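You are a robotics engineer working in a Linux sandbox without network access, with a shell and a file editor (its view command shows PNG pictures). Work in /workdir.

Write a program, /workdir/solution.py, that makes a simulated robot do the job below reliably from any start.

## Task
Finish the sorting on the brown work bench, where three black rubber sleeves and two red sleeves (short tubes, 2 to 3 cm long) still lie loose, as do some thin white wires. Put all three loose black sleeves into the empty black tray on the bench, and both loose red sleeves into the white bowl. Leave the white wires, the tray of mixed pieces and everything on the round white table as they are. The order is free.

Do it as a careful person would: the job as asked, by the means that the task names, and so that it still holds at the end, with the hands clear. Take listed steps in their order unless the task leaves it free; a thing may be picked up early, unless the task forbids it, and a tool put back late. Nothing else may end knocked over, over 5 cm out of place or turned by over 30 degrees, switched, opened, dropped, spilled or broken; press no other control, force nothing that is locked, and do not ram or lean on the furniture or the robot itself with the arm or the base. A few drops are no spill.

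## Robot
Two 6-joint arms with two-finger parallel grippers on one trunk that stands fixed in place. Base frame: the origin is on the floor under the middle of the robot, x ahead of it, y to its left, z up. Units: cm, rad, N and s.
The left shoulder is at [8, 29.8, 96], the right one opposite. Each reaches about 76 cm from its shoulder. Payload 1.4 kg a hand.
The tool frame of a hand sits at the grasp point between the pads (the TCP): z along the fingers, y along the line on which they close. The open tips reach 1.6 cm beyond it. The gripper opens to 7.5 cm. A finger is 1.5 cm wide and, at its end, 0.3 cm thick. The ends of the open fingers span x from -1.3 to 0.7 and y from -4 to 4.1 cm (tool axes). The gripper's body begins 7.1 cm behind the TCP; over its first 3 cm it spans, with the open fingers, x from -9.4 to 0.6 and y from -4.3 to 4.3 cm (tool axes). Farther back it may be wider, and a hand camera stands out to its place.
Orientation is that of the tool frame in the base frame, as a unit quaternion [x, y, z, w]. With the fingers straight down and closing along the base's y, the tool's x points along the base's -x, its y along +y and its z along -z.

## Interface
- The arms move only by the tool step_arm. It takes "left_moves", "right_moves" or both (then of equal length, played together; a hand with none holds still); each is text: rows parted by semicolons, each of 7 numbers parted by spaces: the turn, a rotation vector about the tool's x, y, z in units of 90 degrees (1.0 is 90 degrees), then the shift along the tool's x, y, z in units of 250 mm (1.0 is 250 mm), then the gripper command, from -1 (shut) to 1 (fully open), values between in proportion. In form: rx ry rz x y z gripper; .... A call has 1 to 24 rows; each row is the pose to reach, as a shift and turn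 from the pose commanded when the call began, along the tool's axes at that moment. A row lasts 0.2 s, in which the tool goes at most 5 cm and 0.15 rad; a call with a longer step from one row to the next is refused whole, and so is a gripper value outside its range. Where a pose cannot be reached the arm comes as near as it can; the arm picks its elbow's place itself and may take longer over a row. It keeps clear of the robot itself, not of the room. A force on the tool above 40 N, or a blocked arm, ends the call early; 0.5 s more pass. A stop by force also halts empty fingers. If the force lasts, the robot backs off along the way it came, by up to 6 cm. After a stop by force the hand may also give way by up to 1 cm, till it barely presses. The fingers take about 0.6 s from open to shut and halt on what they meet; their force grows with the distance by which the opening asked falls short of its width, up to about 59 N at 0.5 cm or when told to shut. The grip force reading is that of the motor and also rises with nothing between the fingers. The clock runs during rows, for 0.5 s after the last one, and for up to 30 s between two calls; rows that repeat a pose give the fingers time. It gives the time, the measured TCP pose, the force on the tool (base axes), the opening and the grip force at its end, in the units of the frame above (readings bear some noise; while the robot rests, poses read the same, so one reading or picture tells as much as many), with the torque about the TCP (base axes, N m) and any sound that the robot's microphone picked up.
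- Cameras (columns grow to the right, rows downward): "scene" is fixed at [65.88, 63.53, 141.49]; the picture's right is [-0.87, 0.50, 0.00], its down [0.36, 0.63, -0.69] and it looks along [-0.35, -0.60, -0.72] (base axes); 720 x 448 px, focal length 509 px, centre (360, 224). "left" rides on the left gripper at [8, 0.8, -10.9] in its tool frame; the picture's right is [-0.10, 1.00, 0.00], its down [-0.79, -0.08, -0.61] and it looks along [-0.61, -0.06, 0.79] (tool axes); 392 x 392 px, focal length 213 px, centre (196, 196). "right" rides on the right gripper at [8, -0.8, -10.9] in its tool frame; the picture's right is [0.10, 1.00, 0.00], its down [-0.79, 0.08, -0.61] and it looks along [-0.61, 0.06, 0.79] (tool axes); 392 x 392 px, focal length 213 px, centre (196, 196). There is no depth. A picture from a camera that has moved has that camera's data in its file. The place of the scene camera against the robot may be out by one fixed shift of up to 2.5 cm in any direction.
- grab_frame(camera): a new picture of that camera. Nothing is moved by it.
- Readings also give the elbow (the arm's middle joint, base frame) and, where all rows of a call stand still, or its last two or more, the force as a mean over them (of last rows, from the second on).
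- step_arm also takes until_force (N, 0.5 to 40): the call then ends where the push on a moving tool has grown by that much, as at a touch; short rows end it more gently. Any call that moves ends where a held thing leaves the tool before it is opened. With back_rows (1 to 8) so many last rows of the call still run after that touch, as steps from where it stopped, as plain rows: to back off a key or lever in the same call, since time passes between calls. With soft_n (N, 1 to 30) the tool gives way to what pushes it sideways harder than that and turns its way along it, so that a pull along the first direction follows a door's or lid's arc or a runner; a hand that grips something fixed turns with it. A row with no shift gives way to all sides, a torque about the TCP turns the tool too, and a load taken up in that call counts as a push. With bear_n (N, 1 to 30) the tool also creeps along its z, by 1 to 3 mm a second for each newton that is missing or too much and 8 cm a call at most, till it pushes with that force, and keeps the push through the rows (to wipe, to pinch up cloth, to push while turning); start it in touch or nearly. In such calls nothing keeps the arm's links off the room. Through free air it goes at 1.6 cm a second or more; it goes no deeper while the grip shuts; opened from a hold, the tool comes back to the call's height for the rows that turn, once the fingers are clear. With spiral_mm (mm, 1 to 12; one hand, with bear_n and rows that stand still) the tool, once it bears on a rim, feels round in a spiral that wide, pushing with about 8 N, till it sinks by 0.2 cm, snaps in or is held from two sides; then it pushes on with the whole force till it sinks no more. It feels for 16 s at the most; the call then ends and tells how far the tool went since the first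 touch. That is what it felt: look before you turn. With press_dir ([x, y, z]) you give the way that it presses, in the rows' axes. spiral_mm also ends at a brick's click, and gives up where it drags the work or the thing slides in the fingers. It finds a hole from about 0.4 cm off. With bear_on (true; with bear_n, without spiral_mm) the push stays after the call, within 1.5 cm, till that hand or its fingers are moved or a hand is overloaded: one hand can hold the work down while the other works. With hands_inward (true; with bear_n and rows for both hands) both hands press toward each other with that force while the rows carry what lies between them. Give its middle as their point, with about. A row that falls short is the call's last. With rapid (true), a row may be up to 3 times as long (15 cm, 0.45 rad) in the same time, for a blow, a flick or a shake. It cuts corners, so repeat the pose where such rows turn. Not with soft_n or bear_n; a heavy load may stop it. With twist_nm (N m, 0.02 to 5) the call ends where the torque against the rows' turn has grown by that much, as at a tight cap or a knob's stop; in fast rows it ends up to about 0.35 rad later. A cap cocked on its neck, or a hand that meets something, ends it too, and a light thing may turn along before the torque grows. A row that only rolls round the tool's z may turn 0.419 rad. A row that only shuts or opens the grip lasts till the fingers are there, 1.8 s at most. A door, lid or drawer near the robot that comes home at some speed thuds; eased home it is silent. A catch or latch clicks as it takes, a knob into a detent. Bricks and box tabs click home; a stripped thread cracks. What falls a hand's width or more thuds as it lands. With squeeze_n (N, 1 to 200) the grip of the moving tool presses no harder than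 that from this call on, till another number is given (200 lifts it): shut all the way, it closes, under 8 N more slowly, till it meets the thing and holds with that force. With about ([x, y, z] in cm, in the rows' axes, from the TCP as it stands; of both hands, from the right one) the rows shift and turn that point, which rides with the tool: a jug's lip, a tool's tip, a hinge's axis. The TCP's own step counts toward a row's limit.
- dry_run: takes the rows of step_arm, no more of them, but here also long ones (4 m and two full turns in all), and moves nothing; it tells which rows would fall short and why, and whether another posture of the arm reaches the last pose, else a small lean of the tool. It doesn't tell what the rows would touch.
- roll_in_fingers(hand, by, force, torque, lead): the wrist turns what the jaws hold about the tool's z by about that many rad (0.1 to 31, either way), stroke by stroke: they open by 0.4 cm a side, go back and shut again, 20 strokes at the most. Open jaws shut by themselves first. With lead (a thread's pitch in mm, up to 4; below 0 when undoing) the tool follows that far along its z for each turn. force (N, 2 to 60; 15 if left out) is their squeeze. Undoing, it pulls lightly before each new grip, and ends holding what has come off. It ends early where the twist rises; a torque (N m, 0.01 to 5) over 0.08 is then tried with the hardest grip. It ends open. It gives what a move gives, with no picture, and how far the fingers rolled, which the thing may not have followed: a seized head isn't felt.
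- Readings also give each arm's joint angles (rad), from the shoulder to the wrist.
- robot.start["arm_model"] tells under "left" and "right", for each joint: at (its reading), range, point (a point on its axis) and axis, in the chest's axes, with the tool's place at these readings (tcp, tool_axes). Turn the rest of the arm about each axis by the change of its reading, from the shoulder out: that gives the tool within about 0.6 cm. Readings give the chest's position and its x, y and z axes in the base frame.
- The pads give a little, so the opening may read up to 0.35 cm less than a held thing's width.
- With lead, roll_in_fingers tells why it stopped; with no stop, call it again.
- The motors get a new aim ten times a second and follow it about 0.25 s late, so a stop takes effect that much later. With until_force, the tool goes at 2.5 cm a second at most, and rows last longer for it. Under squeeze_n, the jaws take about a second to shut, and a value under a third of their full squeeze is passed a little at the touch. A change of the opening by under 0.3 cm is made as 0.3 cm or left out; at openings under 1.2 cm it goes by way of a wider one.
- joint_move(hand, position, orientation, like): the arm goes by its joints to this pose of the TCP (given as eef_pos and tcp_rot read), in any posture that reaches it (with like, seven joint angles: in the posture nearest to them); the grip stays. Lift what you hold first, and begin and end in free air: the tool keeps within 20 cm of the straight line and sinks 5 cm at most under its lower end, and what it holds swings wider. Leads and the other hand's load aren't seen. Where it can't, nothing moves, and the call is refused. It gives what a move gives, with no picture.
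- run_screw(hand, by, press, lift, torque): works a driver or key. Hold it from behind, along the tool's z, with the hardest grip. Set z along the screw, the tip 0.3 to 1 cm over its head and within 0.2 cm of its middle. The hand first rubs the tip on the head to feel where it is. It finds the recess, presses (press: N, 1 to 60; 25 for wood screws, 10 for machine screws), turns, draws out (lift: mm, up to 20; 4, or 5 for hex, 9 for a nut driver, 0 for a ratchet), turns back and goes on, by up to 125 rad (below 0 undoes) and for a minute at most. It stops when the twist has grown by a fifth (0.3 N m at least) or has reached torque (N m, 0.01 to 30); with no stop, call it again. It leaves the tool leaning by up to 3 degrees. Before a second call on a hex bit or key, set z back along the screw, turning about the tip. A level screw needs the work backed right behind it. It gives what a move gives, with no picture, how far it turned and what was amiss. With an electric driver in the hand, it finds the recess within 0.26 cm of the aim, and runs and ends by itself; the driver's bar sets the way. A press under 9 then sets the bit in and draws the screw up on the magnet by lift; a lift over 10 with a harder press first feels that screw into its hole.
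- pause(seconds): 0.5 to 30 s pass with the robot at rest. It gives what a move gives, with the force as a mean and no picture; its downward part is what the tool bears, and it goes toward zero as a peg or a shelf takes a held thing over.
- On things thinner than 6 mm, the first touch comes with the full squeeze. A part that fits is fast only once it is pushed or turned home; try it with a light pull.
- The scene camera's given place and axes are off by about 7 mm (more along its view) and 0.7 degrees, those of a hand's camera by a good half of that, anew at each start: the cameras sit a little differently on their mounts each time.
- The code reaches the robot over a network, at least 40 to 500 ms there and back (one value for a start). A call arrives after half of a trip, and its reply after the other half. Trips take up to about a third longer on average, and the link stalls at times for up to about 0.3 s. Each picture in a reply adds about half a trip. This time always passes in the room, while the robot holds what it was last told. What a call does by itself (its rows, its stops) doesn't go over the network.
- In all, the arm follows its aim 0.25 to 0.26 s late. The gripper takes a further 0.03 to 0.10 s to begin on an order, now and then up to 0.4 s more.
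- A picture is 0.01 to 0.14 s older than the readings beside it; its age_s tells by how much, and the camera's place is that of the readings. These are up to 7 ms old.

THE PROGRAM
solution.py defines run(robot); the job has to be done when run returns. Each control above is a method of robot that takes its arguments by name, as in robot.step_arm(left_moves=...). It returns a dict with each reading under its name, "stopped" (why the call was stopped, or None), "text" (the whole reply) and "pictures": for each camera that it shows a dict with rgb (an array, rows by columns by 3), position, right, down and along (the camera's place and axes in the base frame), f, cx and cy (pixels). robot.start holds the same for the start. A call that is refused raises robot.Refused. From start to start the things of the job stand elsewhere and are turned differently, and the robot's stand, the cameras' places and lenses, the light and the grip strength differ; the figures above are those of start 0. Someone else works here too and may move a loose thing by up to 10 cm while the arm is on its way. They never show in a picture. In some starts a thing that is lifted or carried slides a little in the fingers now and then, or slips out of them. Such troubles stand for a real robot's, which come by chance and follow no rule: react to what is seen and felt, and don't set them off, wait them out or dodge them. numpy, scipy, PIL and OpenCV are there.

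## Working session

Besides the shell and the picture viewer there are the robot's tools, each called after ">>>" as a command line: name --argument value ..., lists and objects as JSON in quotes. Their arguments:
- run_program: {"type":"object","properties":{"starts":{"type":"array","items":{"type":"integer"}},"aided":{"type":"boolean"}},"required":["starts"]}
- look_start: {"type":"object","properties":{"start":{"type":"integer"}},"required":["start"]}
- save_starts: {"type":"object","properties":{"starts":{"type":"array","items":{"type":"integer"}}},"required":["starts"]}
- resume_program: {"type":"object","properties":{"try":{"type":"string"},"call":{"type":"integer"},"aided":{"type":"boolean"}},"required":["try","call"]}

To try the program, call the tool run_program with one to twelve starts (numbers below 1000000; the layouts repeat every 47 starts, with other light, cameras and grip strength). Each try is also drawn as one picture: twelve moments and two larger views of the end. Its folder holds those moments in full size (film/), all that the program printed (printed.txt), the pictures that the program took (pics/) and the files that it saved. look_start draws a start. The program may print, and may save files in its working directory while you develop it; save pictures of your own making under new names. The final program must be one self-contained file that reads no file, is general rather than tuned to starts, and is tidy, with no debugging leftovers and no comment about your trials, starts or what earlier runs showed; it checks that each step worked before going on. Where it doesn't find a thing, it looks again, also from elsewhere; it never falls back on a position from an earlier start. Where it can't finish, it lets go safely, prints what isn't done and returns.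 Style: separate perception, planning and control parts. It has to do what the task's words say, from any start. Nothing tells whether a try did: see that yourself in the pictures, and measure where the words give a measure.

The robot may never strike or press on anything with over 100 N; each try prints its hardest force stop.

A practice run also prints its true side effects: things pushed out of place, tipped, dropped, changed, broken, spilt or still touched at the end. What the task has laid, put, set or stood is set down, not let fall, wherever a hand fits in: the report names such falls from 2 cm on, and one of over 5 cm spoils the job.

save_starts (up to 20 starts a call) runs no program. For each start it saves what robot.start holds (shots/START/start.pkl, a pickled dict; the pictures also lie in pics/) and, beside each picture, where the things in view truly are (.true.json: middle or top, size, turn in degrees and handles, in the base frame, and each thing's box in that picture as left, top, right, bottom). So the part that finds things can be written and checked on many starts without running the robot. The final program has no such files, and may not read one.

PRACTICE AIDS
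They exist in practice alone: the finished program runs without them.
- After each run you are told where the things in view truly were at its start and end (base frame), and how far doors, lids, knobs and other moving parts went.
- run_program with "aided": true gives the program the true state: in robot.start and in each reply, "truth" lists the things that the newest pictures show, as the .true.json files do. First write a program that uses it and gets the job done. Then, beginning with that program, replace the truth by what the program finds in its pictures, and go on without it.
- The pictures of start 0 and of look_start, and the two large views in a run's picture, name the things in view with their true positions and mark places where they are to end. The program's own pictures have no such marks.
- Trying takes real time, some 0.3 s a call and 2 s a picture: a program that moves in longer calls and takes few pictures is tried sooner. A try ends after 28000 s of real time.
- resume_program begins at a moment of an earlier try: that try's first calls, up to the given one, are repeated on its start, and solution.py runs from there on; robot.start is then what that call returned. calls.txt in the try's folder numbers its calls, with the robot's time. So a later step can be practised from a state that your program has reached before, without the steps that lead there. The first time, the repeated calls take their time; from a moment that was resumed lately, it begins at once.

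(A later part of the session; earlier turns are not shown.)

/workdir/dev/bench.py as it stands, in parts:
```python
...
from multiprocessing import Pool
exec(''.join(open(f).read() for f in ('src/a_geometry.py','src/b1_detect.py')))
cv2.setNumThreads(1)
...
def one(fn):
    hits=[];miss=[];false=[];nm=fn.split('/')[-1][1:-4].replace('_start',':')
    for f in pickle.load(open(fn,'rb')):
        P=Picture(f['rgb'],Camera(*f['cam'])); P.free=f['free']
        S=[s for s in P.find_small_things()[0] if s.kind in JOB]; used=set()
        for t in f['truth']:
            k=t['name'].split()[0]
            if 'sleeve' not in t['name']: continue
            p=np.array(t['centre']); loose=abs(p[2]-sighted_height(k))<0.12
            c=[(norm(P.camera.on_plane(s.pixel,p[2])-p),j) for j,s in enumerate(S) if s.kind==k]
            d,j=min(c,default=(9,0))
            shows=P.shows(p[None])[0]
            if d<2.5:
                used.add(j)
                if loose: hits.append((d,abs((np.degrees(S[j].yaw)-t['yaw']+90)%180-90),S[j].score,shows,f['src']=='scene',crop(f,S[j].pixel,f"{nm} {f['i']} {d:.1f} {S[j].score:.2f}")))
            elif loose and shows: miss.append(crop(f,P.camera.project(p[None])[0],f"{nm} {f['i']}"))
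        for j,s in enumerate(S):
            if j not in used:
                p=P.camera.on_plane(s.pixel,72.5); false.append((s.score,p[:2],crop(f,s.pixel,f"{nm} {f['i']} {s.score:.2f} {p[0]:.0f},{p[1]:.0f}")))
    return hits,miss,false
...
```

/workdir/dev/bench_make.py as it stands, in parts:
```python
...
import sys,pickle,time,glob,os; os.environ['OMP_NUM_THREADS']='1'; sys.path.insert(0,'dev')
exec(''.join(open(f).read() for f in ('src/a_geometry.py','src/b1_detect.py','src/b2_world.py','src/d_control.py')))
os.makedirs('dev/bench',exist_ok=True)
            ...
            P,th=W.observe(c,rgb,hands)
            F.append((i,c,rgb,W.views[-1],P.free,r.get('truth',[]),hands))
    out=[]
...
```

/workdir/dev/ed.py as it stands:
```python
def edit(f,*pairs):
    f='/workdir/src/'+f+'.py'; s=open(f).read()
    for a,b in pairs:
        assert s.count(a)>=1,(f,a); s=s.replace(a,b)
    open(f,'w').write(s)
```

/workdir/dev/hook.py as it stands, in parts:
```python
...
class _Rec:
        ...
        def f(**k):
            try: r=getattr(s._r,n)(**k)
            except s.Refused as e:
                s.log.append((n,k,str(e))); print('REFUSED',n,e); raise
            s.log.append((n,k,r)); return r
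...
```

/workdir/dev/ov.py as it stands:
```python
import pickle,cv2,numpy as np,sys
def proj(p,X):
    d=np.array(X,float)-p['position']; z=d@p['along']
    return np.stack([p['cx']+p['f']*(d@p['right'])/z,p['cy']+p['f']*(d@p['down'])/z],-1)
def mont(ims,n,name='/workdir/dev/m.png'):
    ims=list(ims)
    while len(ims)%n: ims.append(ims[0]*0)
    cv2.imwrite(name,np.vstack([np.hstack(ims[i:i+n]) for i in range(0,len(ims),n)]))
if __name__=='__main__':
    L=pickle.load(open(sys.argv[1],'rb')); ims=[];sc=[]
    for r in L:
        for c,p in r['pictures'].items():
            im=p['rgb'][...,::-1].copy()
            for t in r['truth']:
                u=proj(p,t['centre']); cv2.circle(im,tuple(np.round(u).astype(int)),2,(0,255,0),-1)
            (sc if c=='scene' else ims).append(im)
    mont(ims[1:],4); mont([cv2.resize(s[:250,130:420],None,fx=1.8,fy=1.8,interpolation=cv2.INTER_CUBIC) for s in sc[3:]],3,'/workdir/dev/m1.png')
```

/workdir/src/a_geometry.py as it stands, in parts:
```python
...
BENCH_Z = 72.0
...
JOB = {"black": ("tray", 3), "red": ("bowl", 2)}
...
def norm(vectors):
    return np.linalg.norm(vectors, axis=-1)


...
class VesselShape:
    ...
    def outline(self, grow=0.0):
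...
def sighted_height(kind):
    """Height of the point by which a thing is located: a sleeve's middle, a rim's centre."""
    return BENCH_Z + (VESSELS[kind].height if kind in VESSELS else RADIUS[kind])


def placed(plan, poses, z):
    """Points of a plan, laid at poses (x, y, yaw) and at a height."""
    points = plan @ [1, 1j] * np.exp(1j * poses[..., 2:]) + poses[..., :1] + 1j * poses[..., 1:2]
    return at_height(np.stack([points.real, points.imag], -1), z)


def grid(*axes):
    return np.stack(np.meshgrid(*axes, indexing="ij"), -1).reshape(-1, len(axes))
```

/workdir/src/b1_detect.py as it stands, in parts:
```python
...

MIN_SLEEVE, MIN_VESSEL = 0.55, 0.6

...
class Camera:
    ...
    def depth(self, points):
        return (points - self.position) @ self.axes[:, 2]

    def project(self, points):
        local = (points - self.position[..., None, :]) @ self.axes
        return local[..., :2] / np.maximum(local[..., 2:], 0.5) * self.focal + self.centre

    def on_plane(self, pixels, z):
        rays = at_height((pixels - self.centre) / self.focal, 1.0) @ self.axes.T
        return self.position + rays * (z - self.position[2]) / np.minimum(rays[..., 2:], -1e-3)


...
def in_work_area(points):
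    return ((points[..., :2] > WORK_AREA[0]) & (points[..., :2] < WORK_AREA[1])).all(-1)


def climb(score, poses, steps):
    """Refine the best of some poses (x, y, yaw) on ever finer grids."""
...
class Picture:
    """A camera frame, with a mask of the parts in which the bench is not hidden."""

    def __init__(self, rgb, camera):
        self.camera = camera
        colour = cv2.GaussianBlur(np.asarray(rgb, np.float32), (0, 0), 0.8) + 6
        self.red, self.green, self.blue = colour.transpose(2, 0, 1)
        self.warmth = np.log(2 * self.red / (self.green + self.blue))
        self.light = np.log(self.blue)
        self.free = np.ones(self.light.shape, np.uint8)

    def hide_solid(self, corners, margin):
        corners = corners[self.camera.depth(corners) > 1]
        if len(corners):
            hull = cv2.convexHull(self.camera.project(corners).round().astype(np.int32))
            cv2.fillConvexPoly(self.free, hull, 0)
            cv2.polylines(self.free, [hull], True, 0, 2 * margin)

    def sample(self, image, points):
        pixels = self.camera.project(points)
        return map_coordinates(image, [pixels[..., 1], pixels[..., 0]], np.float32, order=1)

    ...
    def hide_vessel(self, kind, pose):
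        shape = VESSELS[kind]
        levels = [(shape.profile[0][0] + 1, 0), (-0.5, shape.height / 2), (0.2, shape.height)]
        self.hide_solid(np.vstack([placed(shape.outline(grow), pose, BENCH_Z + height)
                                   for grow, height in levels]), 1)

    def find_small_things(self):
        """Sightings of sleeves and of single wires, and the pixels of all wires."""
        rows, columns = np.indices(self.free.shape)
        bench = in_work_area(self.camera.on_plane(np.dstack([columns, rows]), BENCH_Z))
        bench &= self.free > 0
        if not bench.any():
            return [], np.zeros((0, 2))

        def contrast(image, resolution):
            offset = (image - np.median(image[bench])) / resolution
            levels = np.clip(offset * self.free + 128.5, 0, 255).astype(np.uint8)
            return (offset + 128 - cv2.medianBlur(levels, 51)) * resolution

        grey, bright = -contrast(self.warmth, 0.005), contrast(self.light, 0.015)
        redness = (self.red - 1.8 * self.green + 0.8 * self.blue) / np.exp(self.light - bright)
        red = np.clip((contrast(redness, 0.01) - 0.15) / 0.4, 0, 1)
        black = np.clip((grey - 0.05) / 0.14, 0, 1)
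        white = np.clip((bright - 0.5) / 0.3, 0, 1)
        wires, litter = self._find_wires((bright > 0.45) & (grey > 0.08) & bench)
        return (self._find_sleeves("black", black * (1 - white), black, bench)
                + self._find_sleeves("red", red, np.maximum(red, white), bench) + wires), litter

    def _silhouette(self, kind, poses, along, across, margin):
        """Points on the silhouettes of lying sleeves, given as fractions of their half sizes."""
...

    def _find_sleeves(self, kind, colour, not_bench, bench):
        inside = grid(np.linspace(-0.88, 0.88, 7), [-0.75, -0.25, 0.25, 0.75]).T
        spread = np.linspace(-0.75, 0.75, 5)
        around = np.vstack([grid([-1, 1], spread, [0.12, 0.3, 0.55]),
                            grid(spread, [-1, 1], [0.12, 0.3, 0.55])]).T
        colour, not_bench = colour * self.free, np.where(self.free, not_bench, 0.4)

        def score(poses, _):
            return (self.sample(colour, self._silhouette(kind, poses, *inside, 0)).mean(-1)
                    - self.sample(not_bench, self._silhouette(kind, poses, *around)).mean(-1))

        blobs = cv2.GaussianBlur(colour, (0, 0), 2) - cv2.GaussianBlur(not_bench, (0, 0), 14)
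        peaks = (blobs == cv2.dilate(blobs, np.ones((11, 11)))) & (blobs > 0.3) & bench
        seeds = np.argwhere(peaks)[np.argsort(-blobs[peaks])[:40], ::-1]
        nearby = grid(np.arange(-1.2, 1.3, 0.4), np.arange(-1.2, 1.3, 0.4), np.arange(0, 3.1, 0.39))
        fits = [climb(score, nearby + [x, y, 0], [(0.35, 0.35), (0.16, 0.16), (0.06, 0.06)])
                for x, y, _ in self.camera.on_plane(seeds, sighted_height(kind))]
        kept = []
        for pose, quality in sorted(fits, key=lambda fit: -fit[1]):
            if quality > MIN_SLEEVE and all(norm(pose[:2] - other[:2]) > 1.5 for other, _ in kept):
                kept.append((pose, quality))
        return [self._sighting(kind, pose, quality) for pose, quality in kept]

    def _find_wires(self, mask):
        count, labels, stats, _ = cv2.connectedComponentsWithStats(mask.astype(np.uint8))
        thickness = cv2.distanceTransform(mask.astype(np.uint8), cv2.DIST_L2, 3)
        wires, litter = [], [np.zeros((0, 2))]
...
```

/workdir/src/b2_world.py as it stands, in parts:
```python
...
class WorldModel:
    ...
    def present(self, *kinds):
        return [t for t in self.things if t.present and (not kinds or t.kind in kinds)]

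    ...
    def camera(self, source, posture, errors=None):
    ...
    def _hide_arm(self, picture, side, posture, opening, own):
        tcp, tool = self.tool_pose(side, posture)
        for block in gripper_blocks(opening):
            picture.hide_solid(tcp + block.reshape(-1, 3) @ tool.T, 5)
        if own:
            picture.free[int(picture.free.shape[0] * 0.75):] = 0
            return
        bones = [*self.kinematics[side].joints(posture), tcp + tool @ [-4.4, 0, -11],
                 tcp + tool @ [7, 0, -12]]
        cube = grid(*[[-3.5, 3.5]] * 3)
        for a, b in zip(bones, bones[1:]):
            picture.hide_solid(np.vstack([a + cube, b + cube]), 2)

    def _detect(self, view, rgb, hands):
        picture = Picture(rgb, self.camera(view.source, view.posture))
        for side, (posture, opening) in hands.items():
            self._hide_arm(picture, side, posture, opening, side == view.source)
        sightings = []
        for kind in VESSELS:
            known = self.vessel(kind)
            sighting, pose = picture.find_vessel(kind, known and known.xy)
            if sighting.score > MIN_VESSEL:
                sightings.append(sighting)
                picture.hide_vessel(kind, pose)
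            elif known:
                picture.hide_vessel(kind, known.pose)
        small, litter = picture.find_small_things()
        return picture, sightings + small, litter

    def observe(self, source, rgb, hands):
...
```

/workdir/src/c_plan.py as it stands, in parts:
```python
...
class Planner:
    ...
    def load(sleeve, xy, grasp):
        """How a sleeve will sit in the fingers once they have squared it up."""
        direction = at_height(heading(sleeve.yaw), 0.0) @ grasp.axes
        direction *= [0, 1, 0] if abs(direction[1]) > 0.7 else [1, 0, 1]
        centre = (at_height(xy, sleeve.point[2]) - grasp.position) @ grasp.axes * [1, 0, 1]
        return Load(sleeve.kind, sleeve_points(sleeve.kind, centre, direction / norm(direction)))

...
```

View /workdir/dev/m.png

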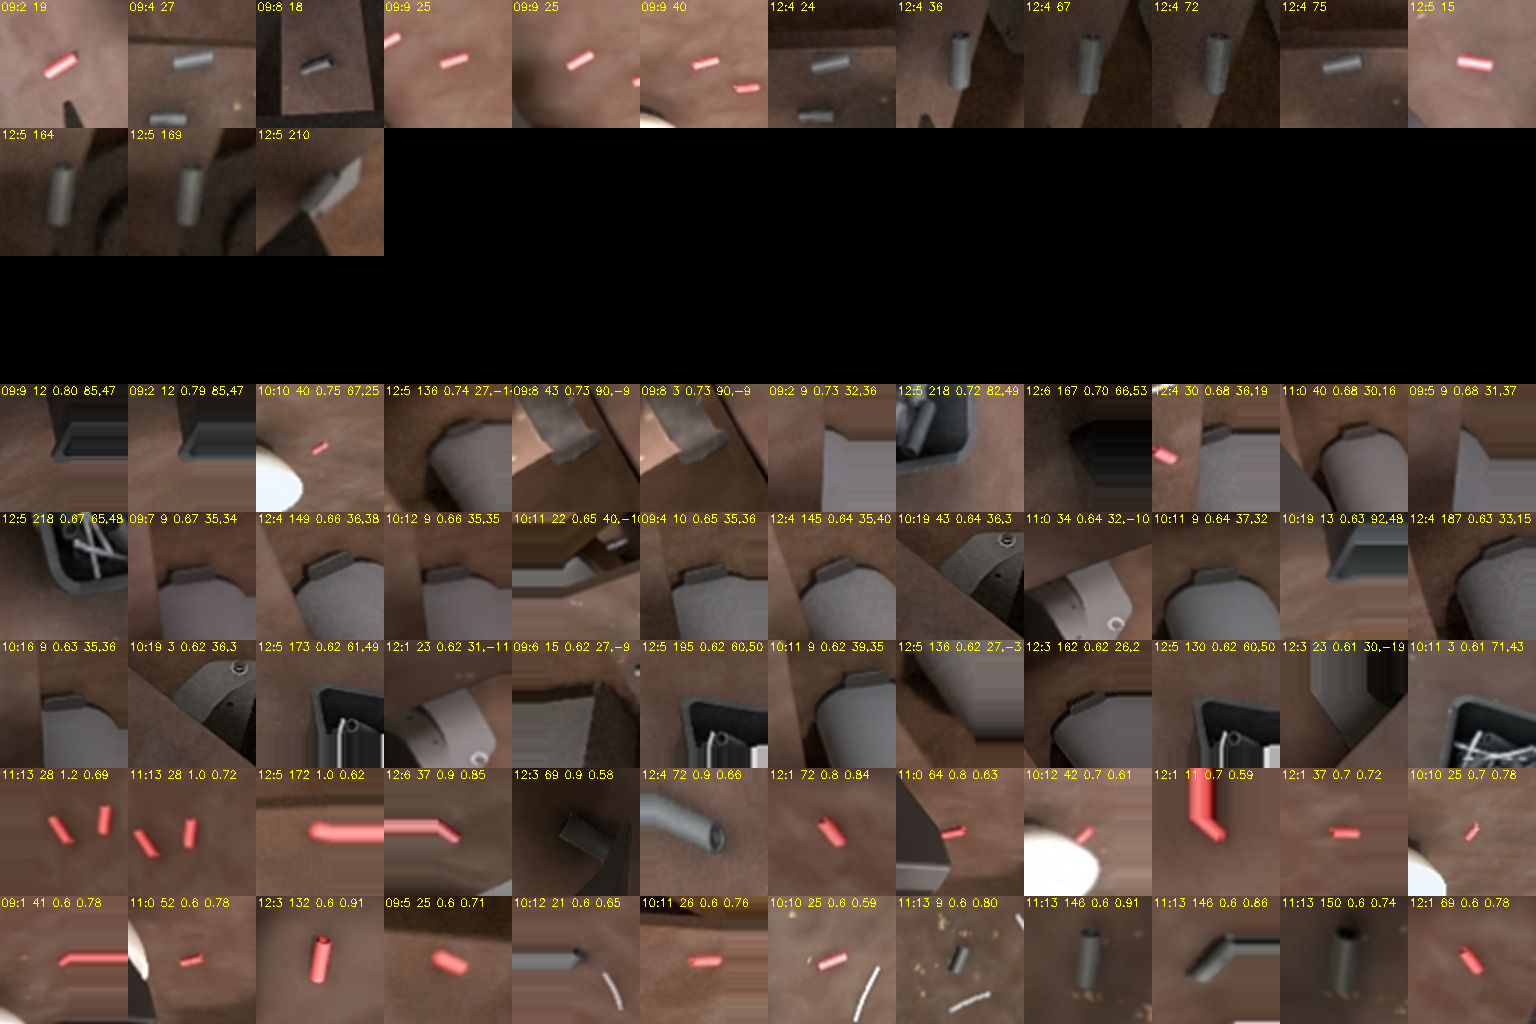

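```bash
cd /workdir && cp src/b1_detect.py dev/b1_v1.py && python3 - <<'E'
import sys; sys.path.insert(0,'dev')
from ed import edit
edit('b1_detect',
('''    """A camera frame, with a mask of the parts in which the bench is not hidden."""
''','''    """A camera frame, with masks of what is clear of the arms, and free of vessels as well."""
'''),
('''        self.free = np.ones(self.light.shape, np.uint8)

    def hide_solid(self, corners, margin):
        corners = corners[self.camera.depth(corners) > 1]
        if len(corners):
            hull = cv2.convexHull(self.camera.project(corners).round().astype(np.int32))
            cv2.fillConvexPoly(self.free, hull, 0)
            cv2.polylines(self.free, [hull], True, 0, 2 * margin)
''','''        self.clear, self.free = np.ones((2, *self.light.shape), np.uint8)

    def _hide(self, corners, margin, masks):
        corners = corners[self.camera.depth(corners) > 1]
        if len(corners):
            hull = cv2.convexHull(self.camera.project(corners).round().astype(np.int32))
            for mask in masks:
                cv2.fillConvexPoly(mask, hull, 0)
                cv2.polylines(mask, [hull], True, 0, 2 * margin)

    def hide_limb(self, corners, margin):
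        self._hide(corners, margin, (self.clear, self.free))
'''),
('''        self.hide_solid(np.vstack([placed(shape.outline(grow), pose, BENCH_Z + height)
                                   for grow, height in levels]), 1)

    def find_small_things(self):
        """Sightings of sleeves and of single wires, and the pixels of all wires."""
        rows, columns = np.indices(self.free.shape)
        bench = in_work_area(self.camera.on_plane(np.dstack([columns, rows]), BENCH_Z))
        bench &= self.free > 0
''','''        self._hide(np.vstack([placed(shape.outline(grow), pose, BENCH_Z + height)
                              for grow, height in levels]), 1, (self.free,))

    def find_small_things(self, expected):
        """Sightings of sleeves and of single wires, and the pixels of all wires.

        expected gives, for each kind, the poses of known sleeves; a fainter fit will do there.
        """
        rows, columns = np.indices(self.free.shape)
        bench = in_work_area(self.camera.on_plane(np.dstack([columns, rows]), BENCH_Z))
        bench &= self.free > 0
'''),
('''        def contrast(image, resolution):
            offset = (image - np.median(image[bench])) / resolution
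            levels = np.clip(offset * self.free + 128.5, 0, 255).astype(np.uint8)
            return (offset + 128 - cv2.medianBlur(levels, 51)) * resolution

        grey, bright = -contrast(self.warmth, 0.005), contrast(self.light, 0.015)
        redness = (self.red - 1.8 * self.green + 0.8 * self.blue) / np.exp(self.light - bright)
        red = np.clip((contrast(redness, 0.01) - 0.15) / 0.4, 0, 1)
''','''        def contrast(image, resolution, ceiling=127):
            offset = (image - np.median(image[bench])) / resolution
            levels = (np.clip(offset * self.free, -128, ceiling) + 128.5).astype(np.uint8)
            return (offset + 128 - cv2.medianBlur(levels, 51)) * resolution

        grey, bright = -contrast(self.warmth, 0.005, CEIL), contrast(self.light, 0.015)
        redness = (self.red - 1.8 * self.green + 0.8 * self.blue) / np.exp(self.light - bright)
        redness = contrast(redness, 0.01) * np.interp(self.red, (235, 255), (1, GLARE))
        red = np.clip((redness - 0.15) / 0.4, 0, 1)
'''),
('''        return (self._find_sleeves("black", black * (1 - white), black, bench)
                + self._find_sleeves("red", red, np.maximum(red, white), bench) + wires), litter
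''','''        looks = {"black": (black * (1 - white), black), "red": (red, np.maximum(red, white))}
        return wires + [sleeve for kind in JOB for sleeve
                        in self._find_sleeves(kind, *looks[kind], bench, expected[kind])], litter
'''),
('def _find_sleeves(self, kind, colour, not_bench, bench):','def _find_sleeves(self, kind, colour, not_bench, bench, expected):'),
('''        fits = [climb(score, nearby + [x, y, 0], [(0.35, 0.35), (0.16, 0.16), (0.06, 0.06)])
                for x, y, _ in self.camera.on_plane(seeds, sighted_height(kind))]
        kept = []
        for pose, quality in sorted(fits, key=lambda fit: -fit[1]):
            if quality > MIN_SLEEVE and all(norm(pose[:2] - other[:2]) > 1.5 for other, _ in kept):
                kept.append((pose, quality))
''','''        fits = [climb(score, nearby + [x, y, 0], [(0.35, 0.35), (0.16, 0.16), (0.06, 0.06)])
                for x, y, _ in [*self.camera.on_plane(seeds, sighted_height(kind)), *expected]]
        kept = []
        for pose, quality in sorted(fits, key=lambda fit: -fit[1]):
            known = any(norm(pose[:2] - other[:2]) < 0.8 and abs(np.sin(pose[2] - other[2])) < 0.3
                        for other in expected)
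            whole = self.sample(self.clear, self._silhouette(kind, pose[None], *around)).mean() > 0.9
            if (whole and quality > (MIN_KNOWN_SLEEVE if known else MIN_SLEEVE)
                    and all(norm(pose[:2] - other[:2]) > 1.5 for other, _ in kept)):
                kept.append((pose, quality))
'''),
('MIN_SLEEVE, MIN_VESSEL = 0.55, 0.6','MIN_SLEEVE, MIN_KNOWN_SLEEVE, MIN_VESSEL = 0.55, 0.35, 0.6\nimport os; CEIL, GLARE = eval(os.environ.get("PP", "4,3"))'),
)
edit('b2_world',('picture.hide_solid(','picture.hide_limb('),
('''        small, litter = picture.find_small_things()
''','''        small, litter = picture.find_small_things(
            {kind: [thing.pose for thing in self.present(kind) if thing.seen > 1] for kind in JOB})
'''))
E
sed -i 's/P.free,r.get/(P.clear,P.free),r.get/' dev/bench_make.py
sed -i "s/P.free=f\['free'\]/P.clear,P.free=f['free']/; s/P.find_small_things()/P.find_small_things({k:[np.array([*t['centre'][:2],np.radians(t['yaw'])]) for t in f['truth'] if t['name']==k+' sleeve' and len(sys.argv)>1] for k in JOB})/" dev/bench.py
ls -d runs/009_* runs/010_* runs/011_* runs/012_* | xargs -P2 -n4 python3 dev/bench_make.py 2>&1 | tail -3
for p in 127,1 4,3 0,3 10,3 4,5; do PP=$p python3 dev/bench.py; done
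```

```text
runs/012_start5 45
runs/012_start4 39
runs/012_start6 31
hits 1070 shown 1021.0 miss 15 false 85 err pct [0.19 0.36 0.56] >0.7: 3 yaw [ 1.4  5.7 13.7] score [0.62 0.71 0.81]
hits 1075 shown 1026.0 miss 10 false 87 err pct [0.19 0.36 0.56] >0.7: 3 yaw [ 1.4  5.7 13.7] score [0.62 0.71 0.81]
hits 1073 shown 1024.0 miss 12 false 83 err pct [0.19 0.36 0.56] >0.7: 3 yaw [ 1.4  5.8 13.7] score [0.61 0.71 0.81]
hits 1075 shown 1026.0 miss 10 false 83 err pct [0.19 0.36 0.56] >0.7: 3 yaw [ 1.4  5.7 13.7] score [0.63 0.72 0.81]
hits 1075 shown 1026.0 miss 10 false 87 err pct [0.19 0.36 0.56] >0.7: 3 yaw [ 1.4  5.7 13.7] score [0.62 0.71 0.81]
```

View /workdir/dev/m.png

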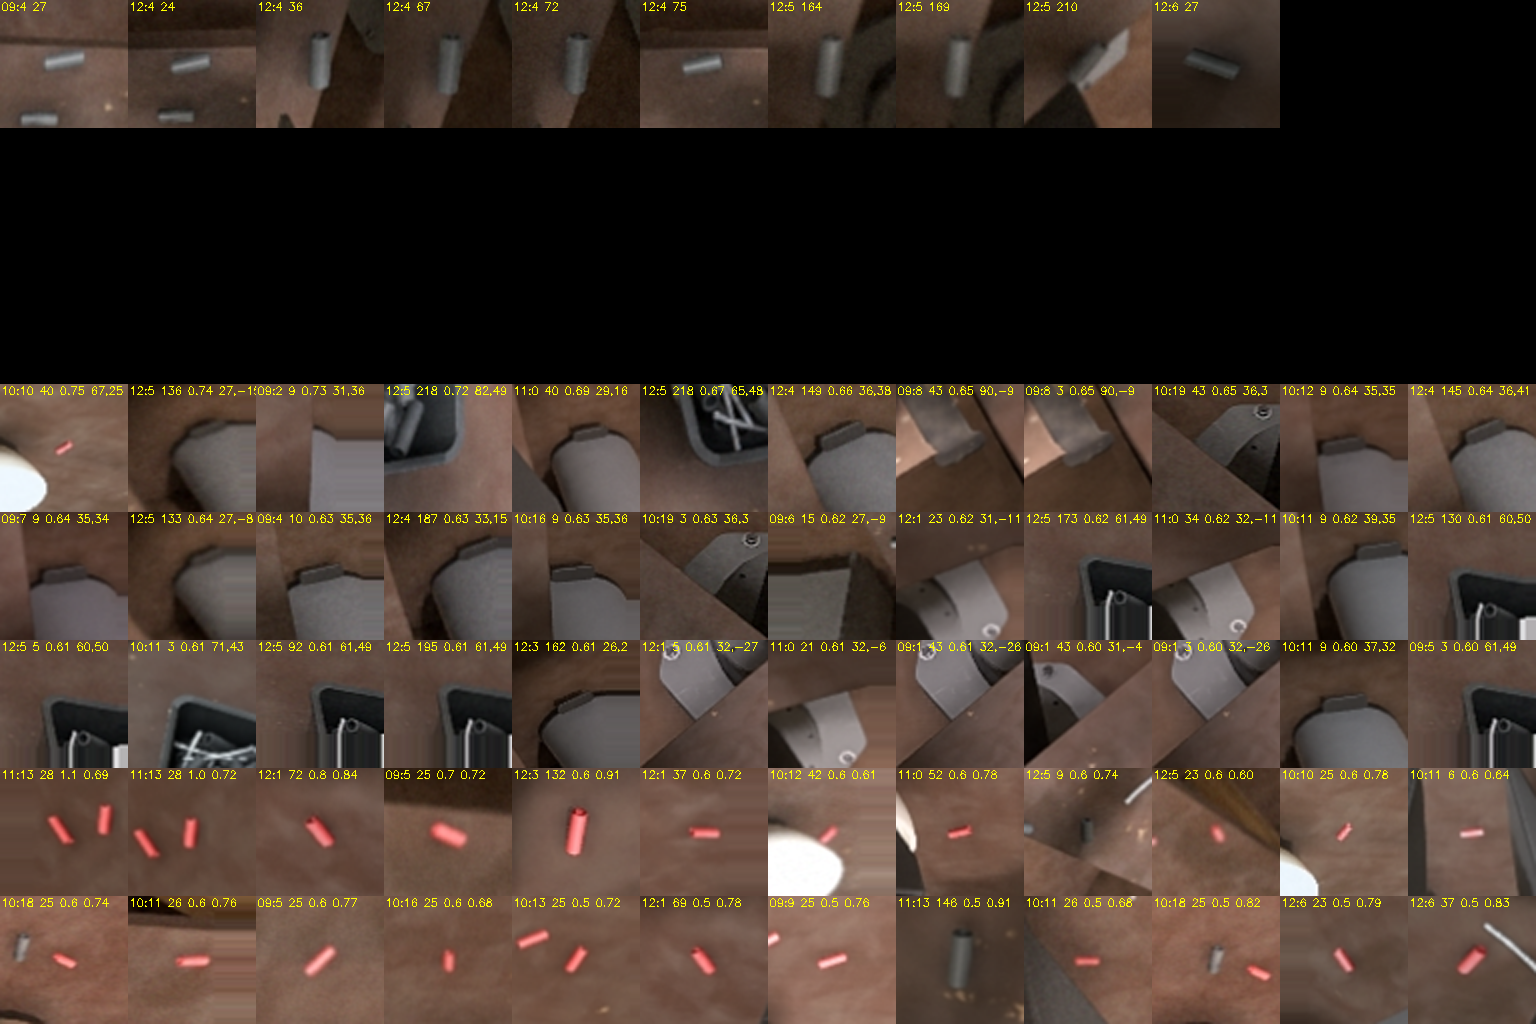

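```bash
cd /workdir && cat > dev/fm.py <<'E'
import sys,pickle; sys.path.insert(0,'dev')
from ov import mont
exec(''.join(open(f).read() for f in ('src/a_geometry.py','src/b1_detect.py')))
ims=[]
for a in sys.argv[1:]:
    run,i=a.split(':'); f=[f for f in pickle.load(open(f'dev/bench/{run}.pkl','rb')) if f['i']==int(i)][0]
    P=Picture(f['rgb'],Camera(*f['cam'])); P.clear,P.free=f['free']; got={}
    o=P._find_sleeves
    def spy(kind,colour,nb,bench,e): got[kind]=colour; got['b']=bench; return o(kind,colour,nb,bench,e)
    P._find_sleeves=spy; S=P.find_small_things({k:[] for k in JOB})[0]
    print(a,np.median(P.warmth[got['b']]),[(s.kind,s.pixel.round(),round(s.score,2)) for s in S])
    g=lambda x:cv2.applyColorMap((np.clip(x,0,1)*255).astype(np.uint8),cv2.COLORMAP_JET)
    ims+=[cv2.resize(x,(392,392)) for x in (f['rgb'][...,::-1],g(P.warmth/0.6),g(got['black']),g(got['b']*1.))]
mont(ims,4)
E
python3 dev/fm.py 012_start4:24 012_start4:67 012_start5:164 012_start6:27
```

```text
012_start4:24 0.33481967 [('wire', array([277., 126.]), 1.0), ('wire', array([ 73., 149.]), 1.0), ('wire', array([104., 186.]), 1.0), ('black', array([188., 140.]), np.float32(0.82)), ('red', array([327., 121.]), np.float32(0.81)), ('red', array([359., 150.]), np.float32(0.79))]
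012_start4:67 0.2977912 []
012_start5:164 0.3460923 []
012_start6:27 0.24955204 [('wire', array([334., 134.]), 1.0), ('wire', array([314., 168.]), 1.0), ('wire', array([ 45., 262.]), 1.0), ('black', array([106., 144.]), np.float32(0.88)), ('black', array([ 32., 160.]), np.float32(0.83)), ('red', array([162.,  26.]), np.float32(0.8))]
```

View /workdir/dev/m.png

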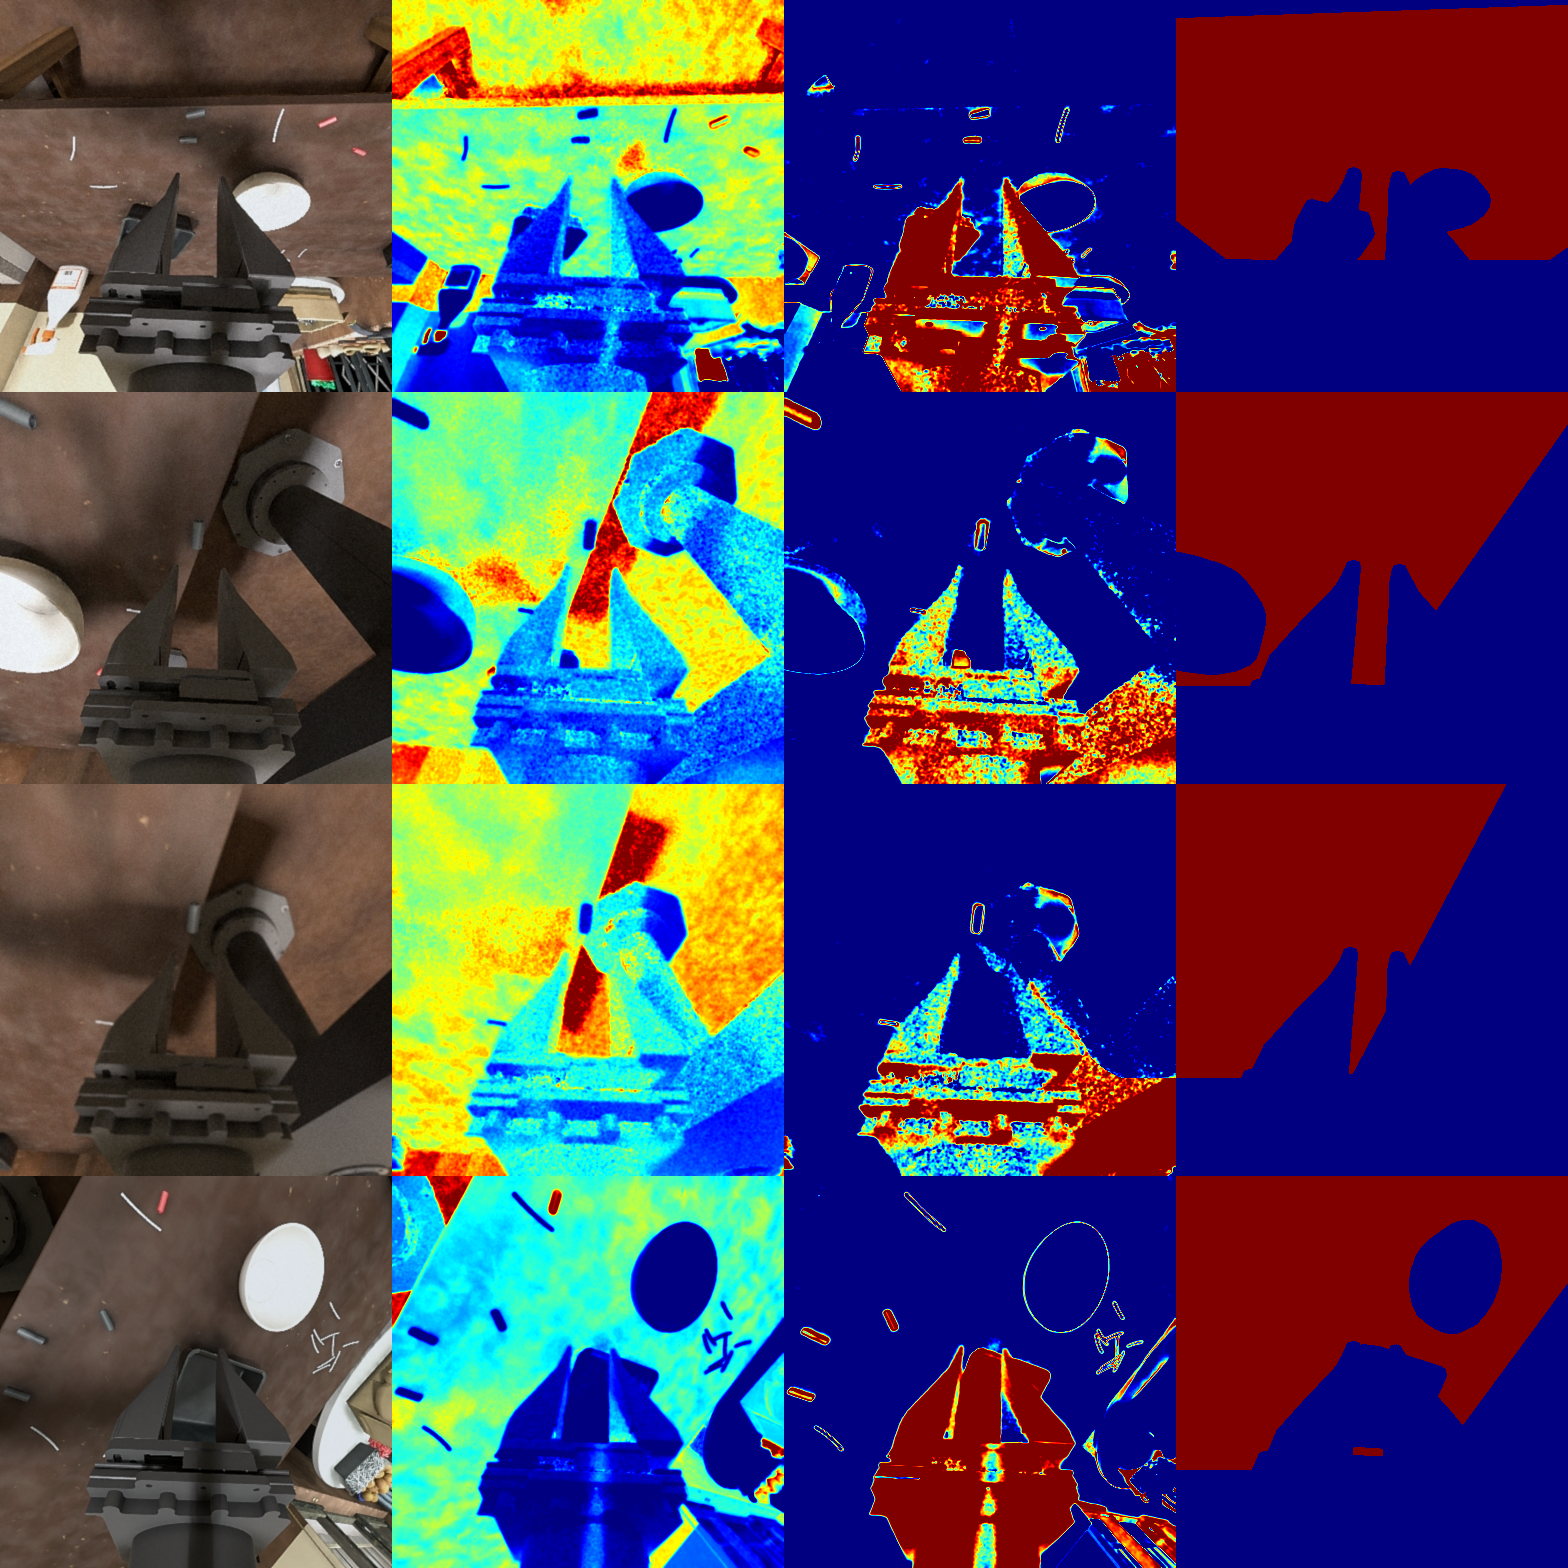

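```bash
cd /workdir && python3 - <<'E'
import sys; sys.path.insert(0,'dev')
from ed import edit
edit('b1_detect',
('CEIL, GLARE = eval(os.environ.get("PP", "4,3"))','FLOOR, CEIL, WH = eval(os.environ.get("PP", "-24,10,0.9"))'),
('(1, GLARE)','(1, 3)'),
('def contrast(image, resolution, ceiling=127):','def contrast(image, resolution, span=(-128, 127)):'),
('-128, ceiling)','*span)'),
('0.005, CEIL)','0.005, (FLOOR, CEIL))'),
('white = np.clip((bright - 0.5) / 0.3, 0, 1)','white = np.clip((bright - np.interp(self.blue, (150, 230), (WH, 0.4))) / 0.3, 0, 1)'),
('grid([-1.5, 0, 1.5], [-1.5, 0, 1.5])','grid([-1.8, 0, 1.8], [-1.8, 0, 1.8])'),
)
E
for p in -128,10,0.9 -128,10,1.2 -128,10,5 -16,10,1.2 -32,10,1.2 -24,10,1.2; do PP=$p python3 dev/bench.py; done
```

```text
hits 1085 shown 1000.0 miss 0 false 273 err pct [0.19 0.35 0.56] >0.7: 3 yaw [ 1.3  5.7 13.6] score [0.66 0.73 0.84]
hits 1085 shown 1000.0 miss 0 false 363 err pct [0.19 0.35 0.56] >0.7: 3 yaw [ 1.3  5.7 13.6] score [0.66 0.73 0.84]
hits 1085 shown 1000.0 miss 0 false 440 err pct [0.19 0.35 0.56] >0.7: 3 yaw [ 1.3  5.7 13.6] score [0.66 0.73 0.84]
hits 1085 shown 1000.0 miss 0 false 324 err pct [0.19 0.35 0.56] >0.7: 3 yaw [ 1.3  5.7 13.6] score [0.66 0.73 0.84]
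hits 1085 shown 1000.0 miss 0 false 335 err pct [0.19 0.35 0.56] >0.7: 3 yaw [ 1.3  5.7 13.6] score [0.66 0.73 0.84]
hits 1085 shown 1000.0 miss 0 false 326 err pct [0.19 0.35 0.56] >0.7: 3 yaw [ 1.3  5.7 13.6] score [0.66 0.73 0.84]
```

View /workdir/dev/m.png

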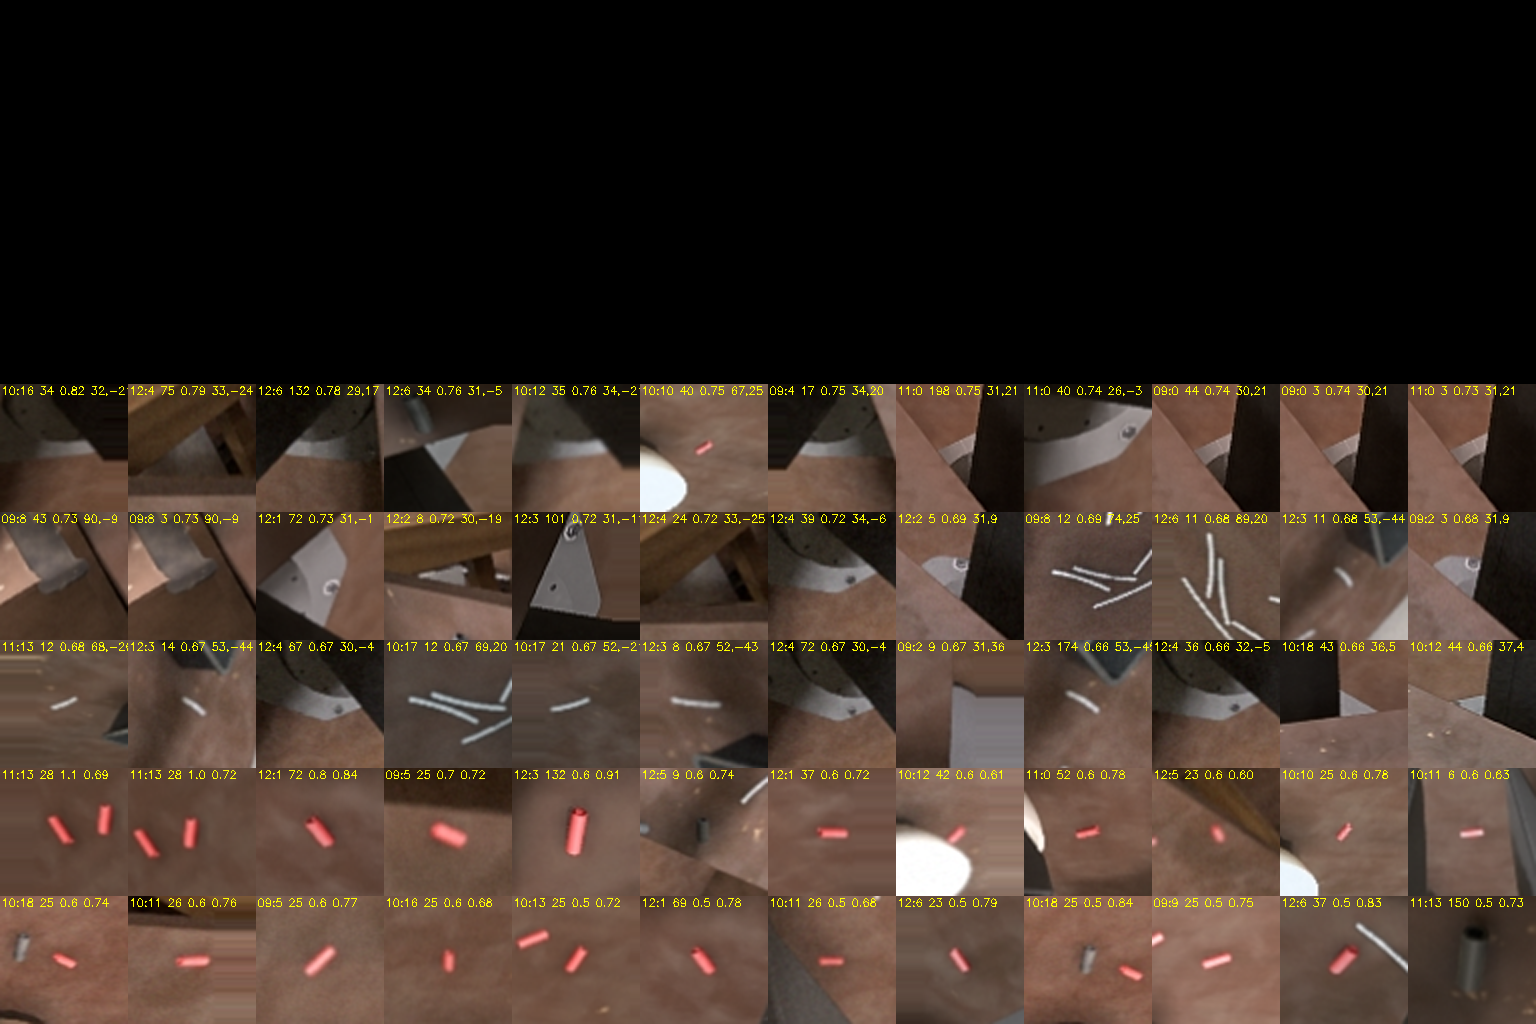

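```bash
cd /workdir && python3 - <<'E'
import sys; sys.path.insert(0,'dev')
from ed import edit
edit('b1_detect',
('FLOOR, CEIL, WH = eval(os.environ.get("PP", "-24,10,0.9"))','FLOOR, CEIL, WH, LF = eval(os.environ.get("PP", "-24,10,0.9,-20"))'),
('contrast(self.light, 0.015)','contrast(self.light, 0.015, (LF, 127))'),
('MIN_SLEEVE, MIN_KNOWN_SLEEVE, MIN_VESSEL = 0.55, 0.35, 0.6','MIN_SLEEVE, MIN_VESSEL = 0.55, 0.6'),
('''    def find_small_things(self, expected):
        """Sightings of sleeves and of single wires, and the pixels of all wires.

        expected gives, for each kind, the poses of known sleeves; a fainter fit will do there.
        """
''','''    def find_small_things(self):
        """Sightings of sleeves and of single wires, and the pixels of all wires."""
'''),
('''        looks = {"black": (black * (1 - white), black), "red": (red, np.maximum(red, white))}
        return wires + [sleeve for kind in JOB for sleeve
                        in self._find_sleeves(kind, *looks[kind], bench, expected[kind])], litter
''','''        return (self._find_sleeves("black", black * (1 - white), black, bench)
                + self._find_sleeves("red", red, np.maximum(red, white), bench) + wires), litter
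'''),
('bench, expected):','bench):'),
('[*self.camera.on_plane(seeds, sighted_height(kind)), *expected]]','self.camera.on_plane(seeds, sighted_height(kind))]'),
('''            known = any(norm(pose[:2] - other[:2]) < 0.8 and abs(np.sin(pose[2] - other[2])) < 0.3
                        for other in expected)
''',''),
('(MIN_KNOWN_SLEEVE if known else MIN_SLEEVE)','MIN_SLEEVE'),
)
edit('b2_world',('''picture.find_small_things(
            {kind: [thing.pose for thing in self.present(kind) if thing.seen > 1] for kind in JOB})
''','''picture.find_small_things()
'''))
import re
s=open('dev/bench.py').read()
s=re.sub(r"P.find_small_things\(\{.*?JOB\}\)","P.find_small_things()",s).replace("f['src']=='scene'","k=='black'")
s=s.replace("    blank=","    fs=np.array([x[0] for x in F]); fx=np.array([x[1][0] for x in F]); b=h[(h[:,4]>0)&(h[:,3]>0),2]; r=h[(h[:,4]==0)&(h[:,3]>0),2]; print('   thr: black lost, red lost, false front, false on bench',[(t,int((b<t).sum()),int((r<t).sum()),int(((fs>t)&(fx<40)).sum()),int(((fs>t)&(fx>40)).sum())) for t in (.55,.6,.65,.7)])\n    blank=")
open('dev/bench.py','w').write(s)
E
for p in -20,10,0.5,-20 -20,10,0.5,-10 -20,10,0.6,-20 -20,10,0.7,-128 -20,10,0.8,-128 -20,10,0.65,-30; do echo $p; PP=$p python3 dev/bench.py; done
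```

```text
-20,10,0.5,-20
hits 1082 shown 997.0 miss 3 false 50 err pct [0.19 0.36 0.56] >0.7: 3 yaw [ 1.4  5.7 13.5] score [0.62 0.71 0.81]
   thr: black lost, red lost, false front, false on bench [(0.55, 0, 0, 45, 5), (0.6, 4, 1, 11, 3), (0.65, 13, 7, 2, 3), (0.7, 40, 30, 2, 3)]
-20,10,0.5,-10
hits 1082 shown 997.0 miss 3 false 55 err pct [0.19 0.36 0.56] >0.7: 4 yaw [ 1.4  5.4 13.8] score [0.62 0.71 0.81]
   thr: black lost, red lost, false front, false on bench [(0.55, 0, 0, 50, 5), (0.6, 3, 2, 15, 3), (0.65, 11, 5, 5, 3), (0.7, 36, 29, 3, 3)]
-20,10,0.6,-20
hits 1083 shown 998.0 miss 2 false 77 err pct [0.19 0.36 0.56] >0.7: 3 yaw [ 1.3  5.6 13.5] score [0.66 0.73 0.83]
   thr: black lost, red lost, false front, false on bench [(0.55, 0, 0, 64, 13), (0.6, 1, 1, 25, 4), (0.65, 2, 7, 8, 3), (0.7, 8, 30, 2, 3)]
-20,10,0.7,-128
hits 1084 shown 999.0 miss 1 false 123 err pct [0.19 0.35 0.56] >0.7: 3 yaw [ 1.4  5.7 13.6] score [0.64 0.73 0.83]
   thr: black lost, red lost, false front, false on bench [(0.55, 0, 0, 90, 33), (0.6, 2, 0, 32, 10), (0.65, 5, 7, 15, 3), (0.7, 8, 32, 3, 3)]
-20,10,0.8,-128
hits 1085 shown 1000.0 miss 0 false 186 err pct [0.19 0.35 0.56] >0.7: 3 yaw [ 1.4  5.7 13.6] score [0.66 0.73 0.84]
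   thr: black lost, red lost, false front, false on bench [(0.55, 0, 0, 109, 77), (0.6, 2, 0, 42, 22), (0.65, 3, 7, 16, 5), (0.7, 7, 32, 8, 3)]
-20,10,0.65,-30
hits 1083 shown 998.0 miss 2 false 94 err pct [0.19 0.36 0.56] >0.7: 3 yaw [ 1.4  5.7 13.8] score [0.66 0.73 0.83]
   thr: black lost, red lost, false front, false on bench [(0.55, 0, 0, 72, 22), (0.6, 1, 1, 27, 8), (0.65, 2, 7, 8, 3), (0.7, 5, 31, 3, 3)]
```

```bash
cd /workdir && python3 - <<'E'
import sys; sys.path.insert(0,'dev')
from ed import edit
edit('b1_detect',
('\nimport os; FLOOR, CEIL, WH, LF = eval(os.environ.get("PP", "-24,10,0.9,-20"))',''),
('MIN_SLEEVE, MIN_VESSEL = 0.55, 0.6','MIN_SLEEVE, MIN_VESSEL = 0.6, 0.6'),
('''        bench = in_work_area(self.camera.on_plane(np.dstack([columns, rows]), BENCH_Z))
        bench &= self.free > 0
''','''        places = self.camera.on_plane(np.dstack([columns, rows]), BENCH_Z)
        bench = in_work_area(places) & (self.free > 0)
'''),
('''        def contrast(image, resolution, span=(-128, 127)):
            offset = (image - np.median(image[bench])) / resolution
            levels = (np.clip(offset * self.free, *span) + 128.5).astype(np.uint8)
            return (offset + 128 - cv2.medianBlur(levels, 51)) * resolution

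        grey, bright = -contrast(self.warmth, 0.005, (FLOOR, CEIL)), contrast(self.light, 0.015, (LF, 127))
''','''        def contrast(image, low, high):
            """Excess over the bench around, which itself varies only from low to high."""
            offset = image - np.median(image[bench])
            levels = np.interp(offset * self.free, (low, high), (0.5, 255)).astype(np.uint8)
            return offset - low - cv2.medianBlur(levels, 51) * (high - low) / 255

        grey, bright = -contrast(self.warmth, -0.1, 0.05), contrast(self.light, -0.45, 1.5)
'''),
('contrast(redness, 0.01)','contrast(redness, -1.0, 1.0)'),
('''        white = np.clip((bright - np.interp(self.blue, (150, 230), (WH, 0.4))) / 0.3, 0, 1)
''','''        pixels_per_cm = self.camera.focal / norm(places - self.camera.position)
        white = np.clip((bright - np.interp(pixels_per_cm, (5, 10), (0.55, 1.0))) / 0.3, 0, 1)
'''),
)
E
python3 dev/bench.py
```

```text
hits 1081 shown 996.0 miss 4 false 30 err pct [0.19 0.36 0.56] >0.7: 3 yaw [ 1.4  5.7 13.8] score [0.66 0.73 0.83]
   thr: black lost, red lost, false front, false on bench [(0.55, 0, 0, 27, 3), (0.6, 0, 0, 27, 3), (0.65, 2, 6, 8, 3), (0.7, 6, 31, 5, 3)]
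```

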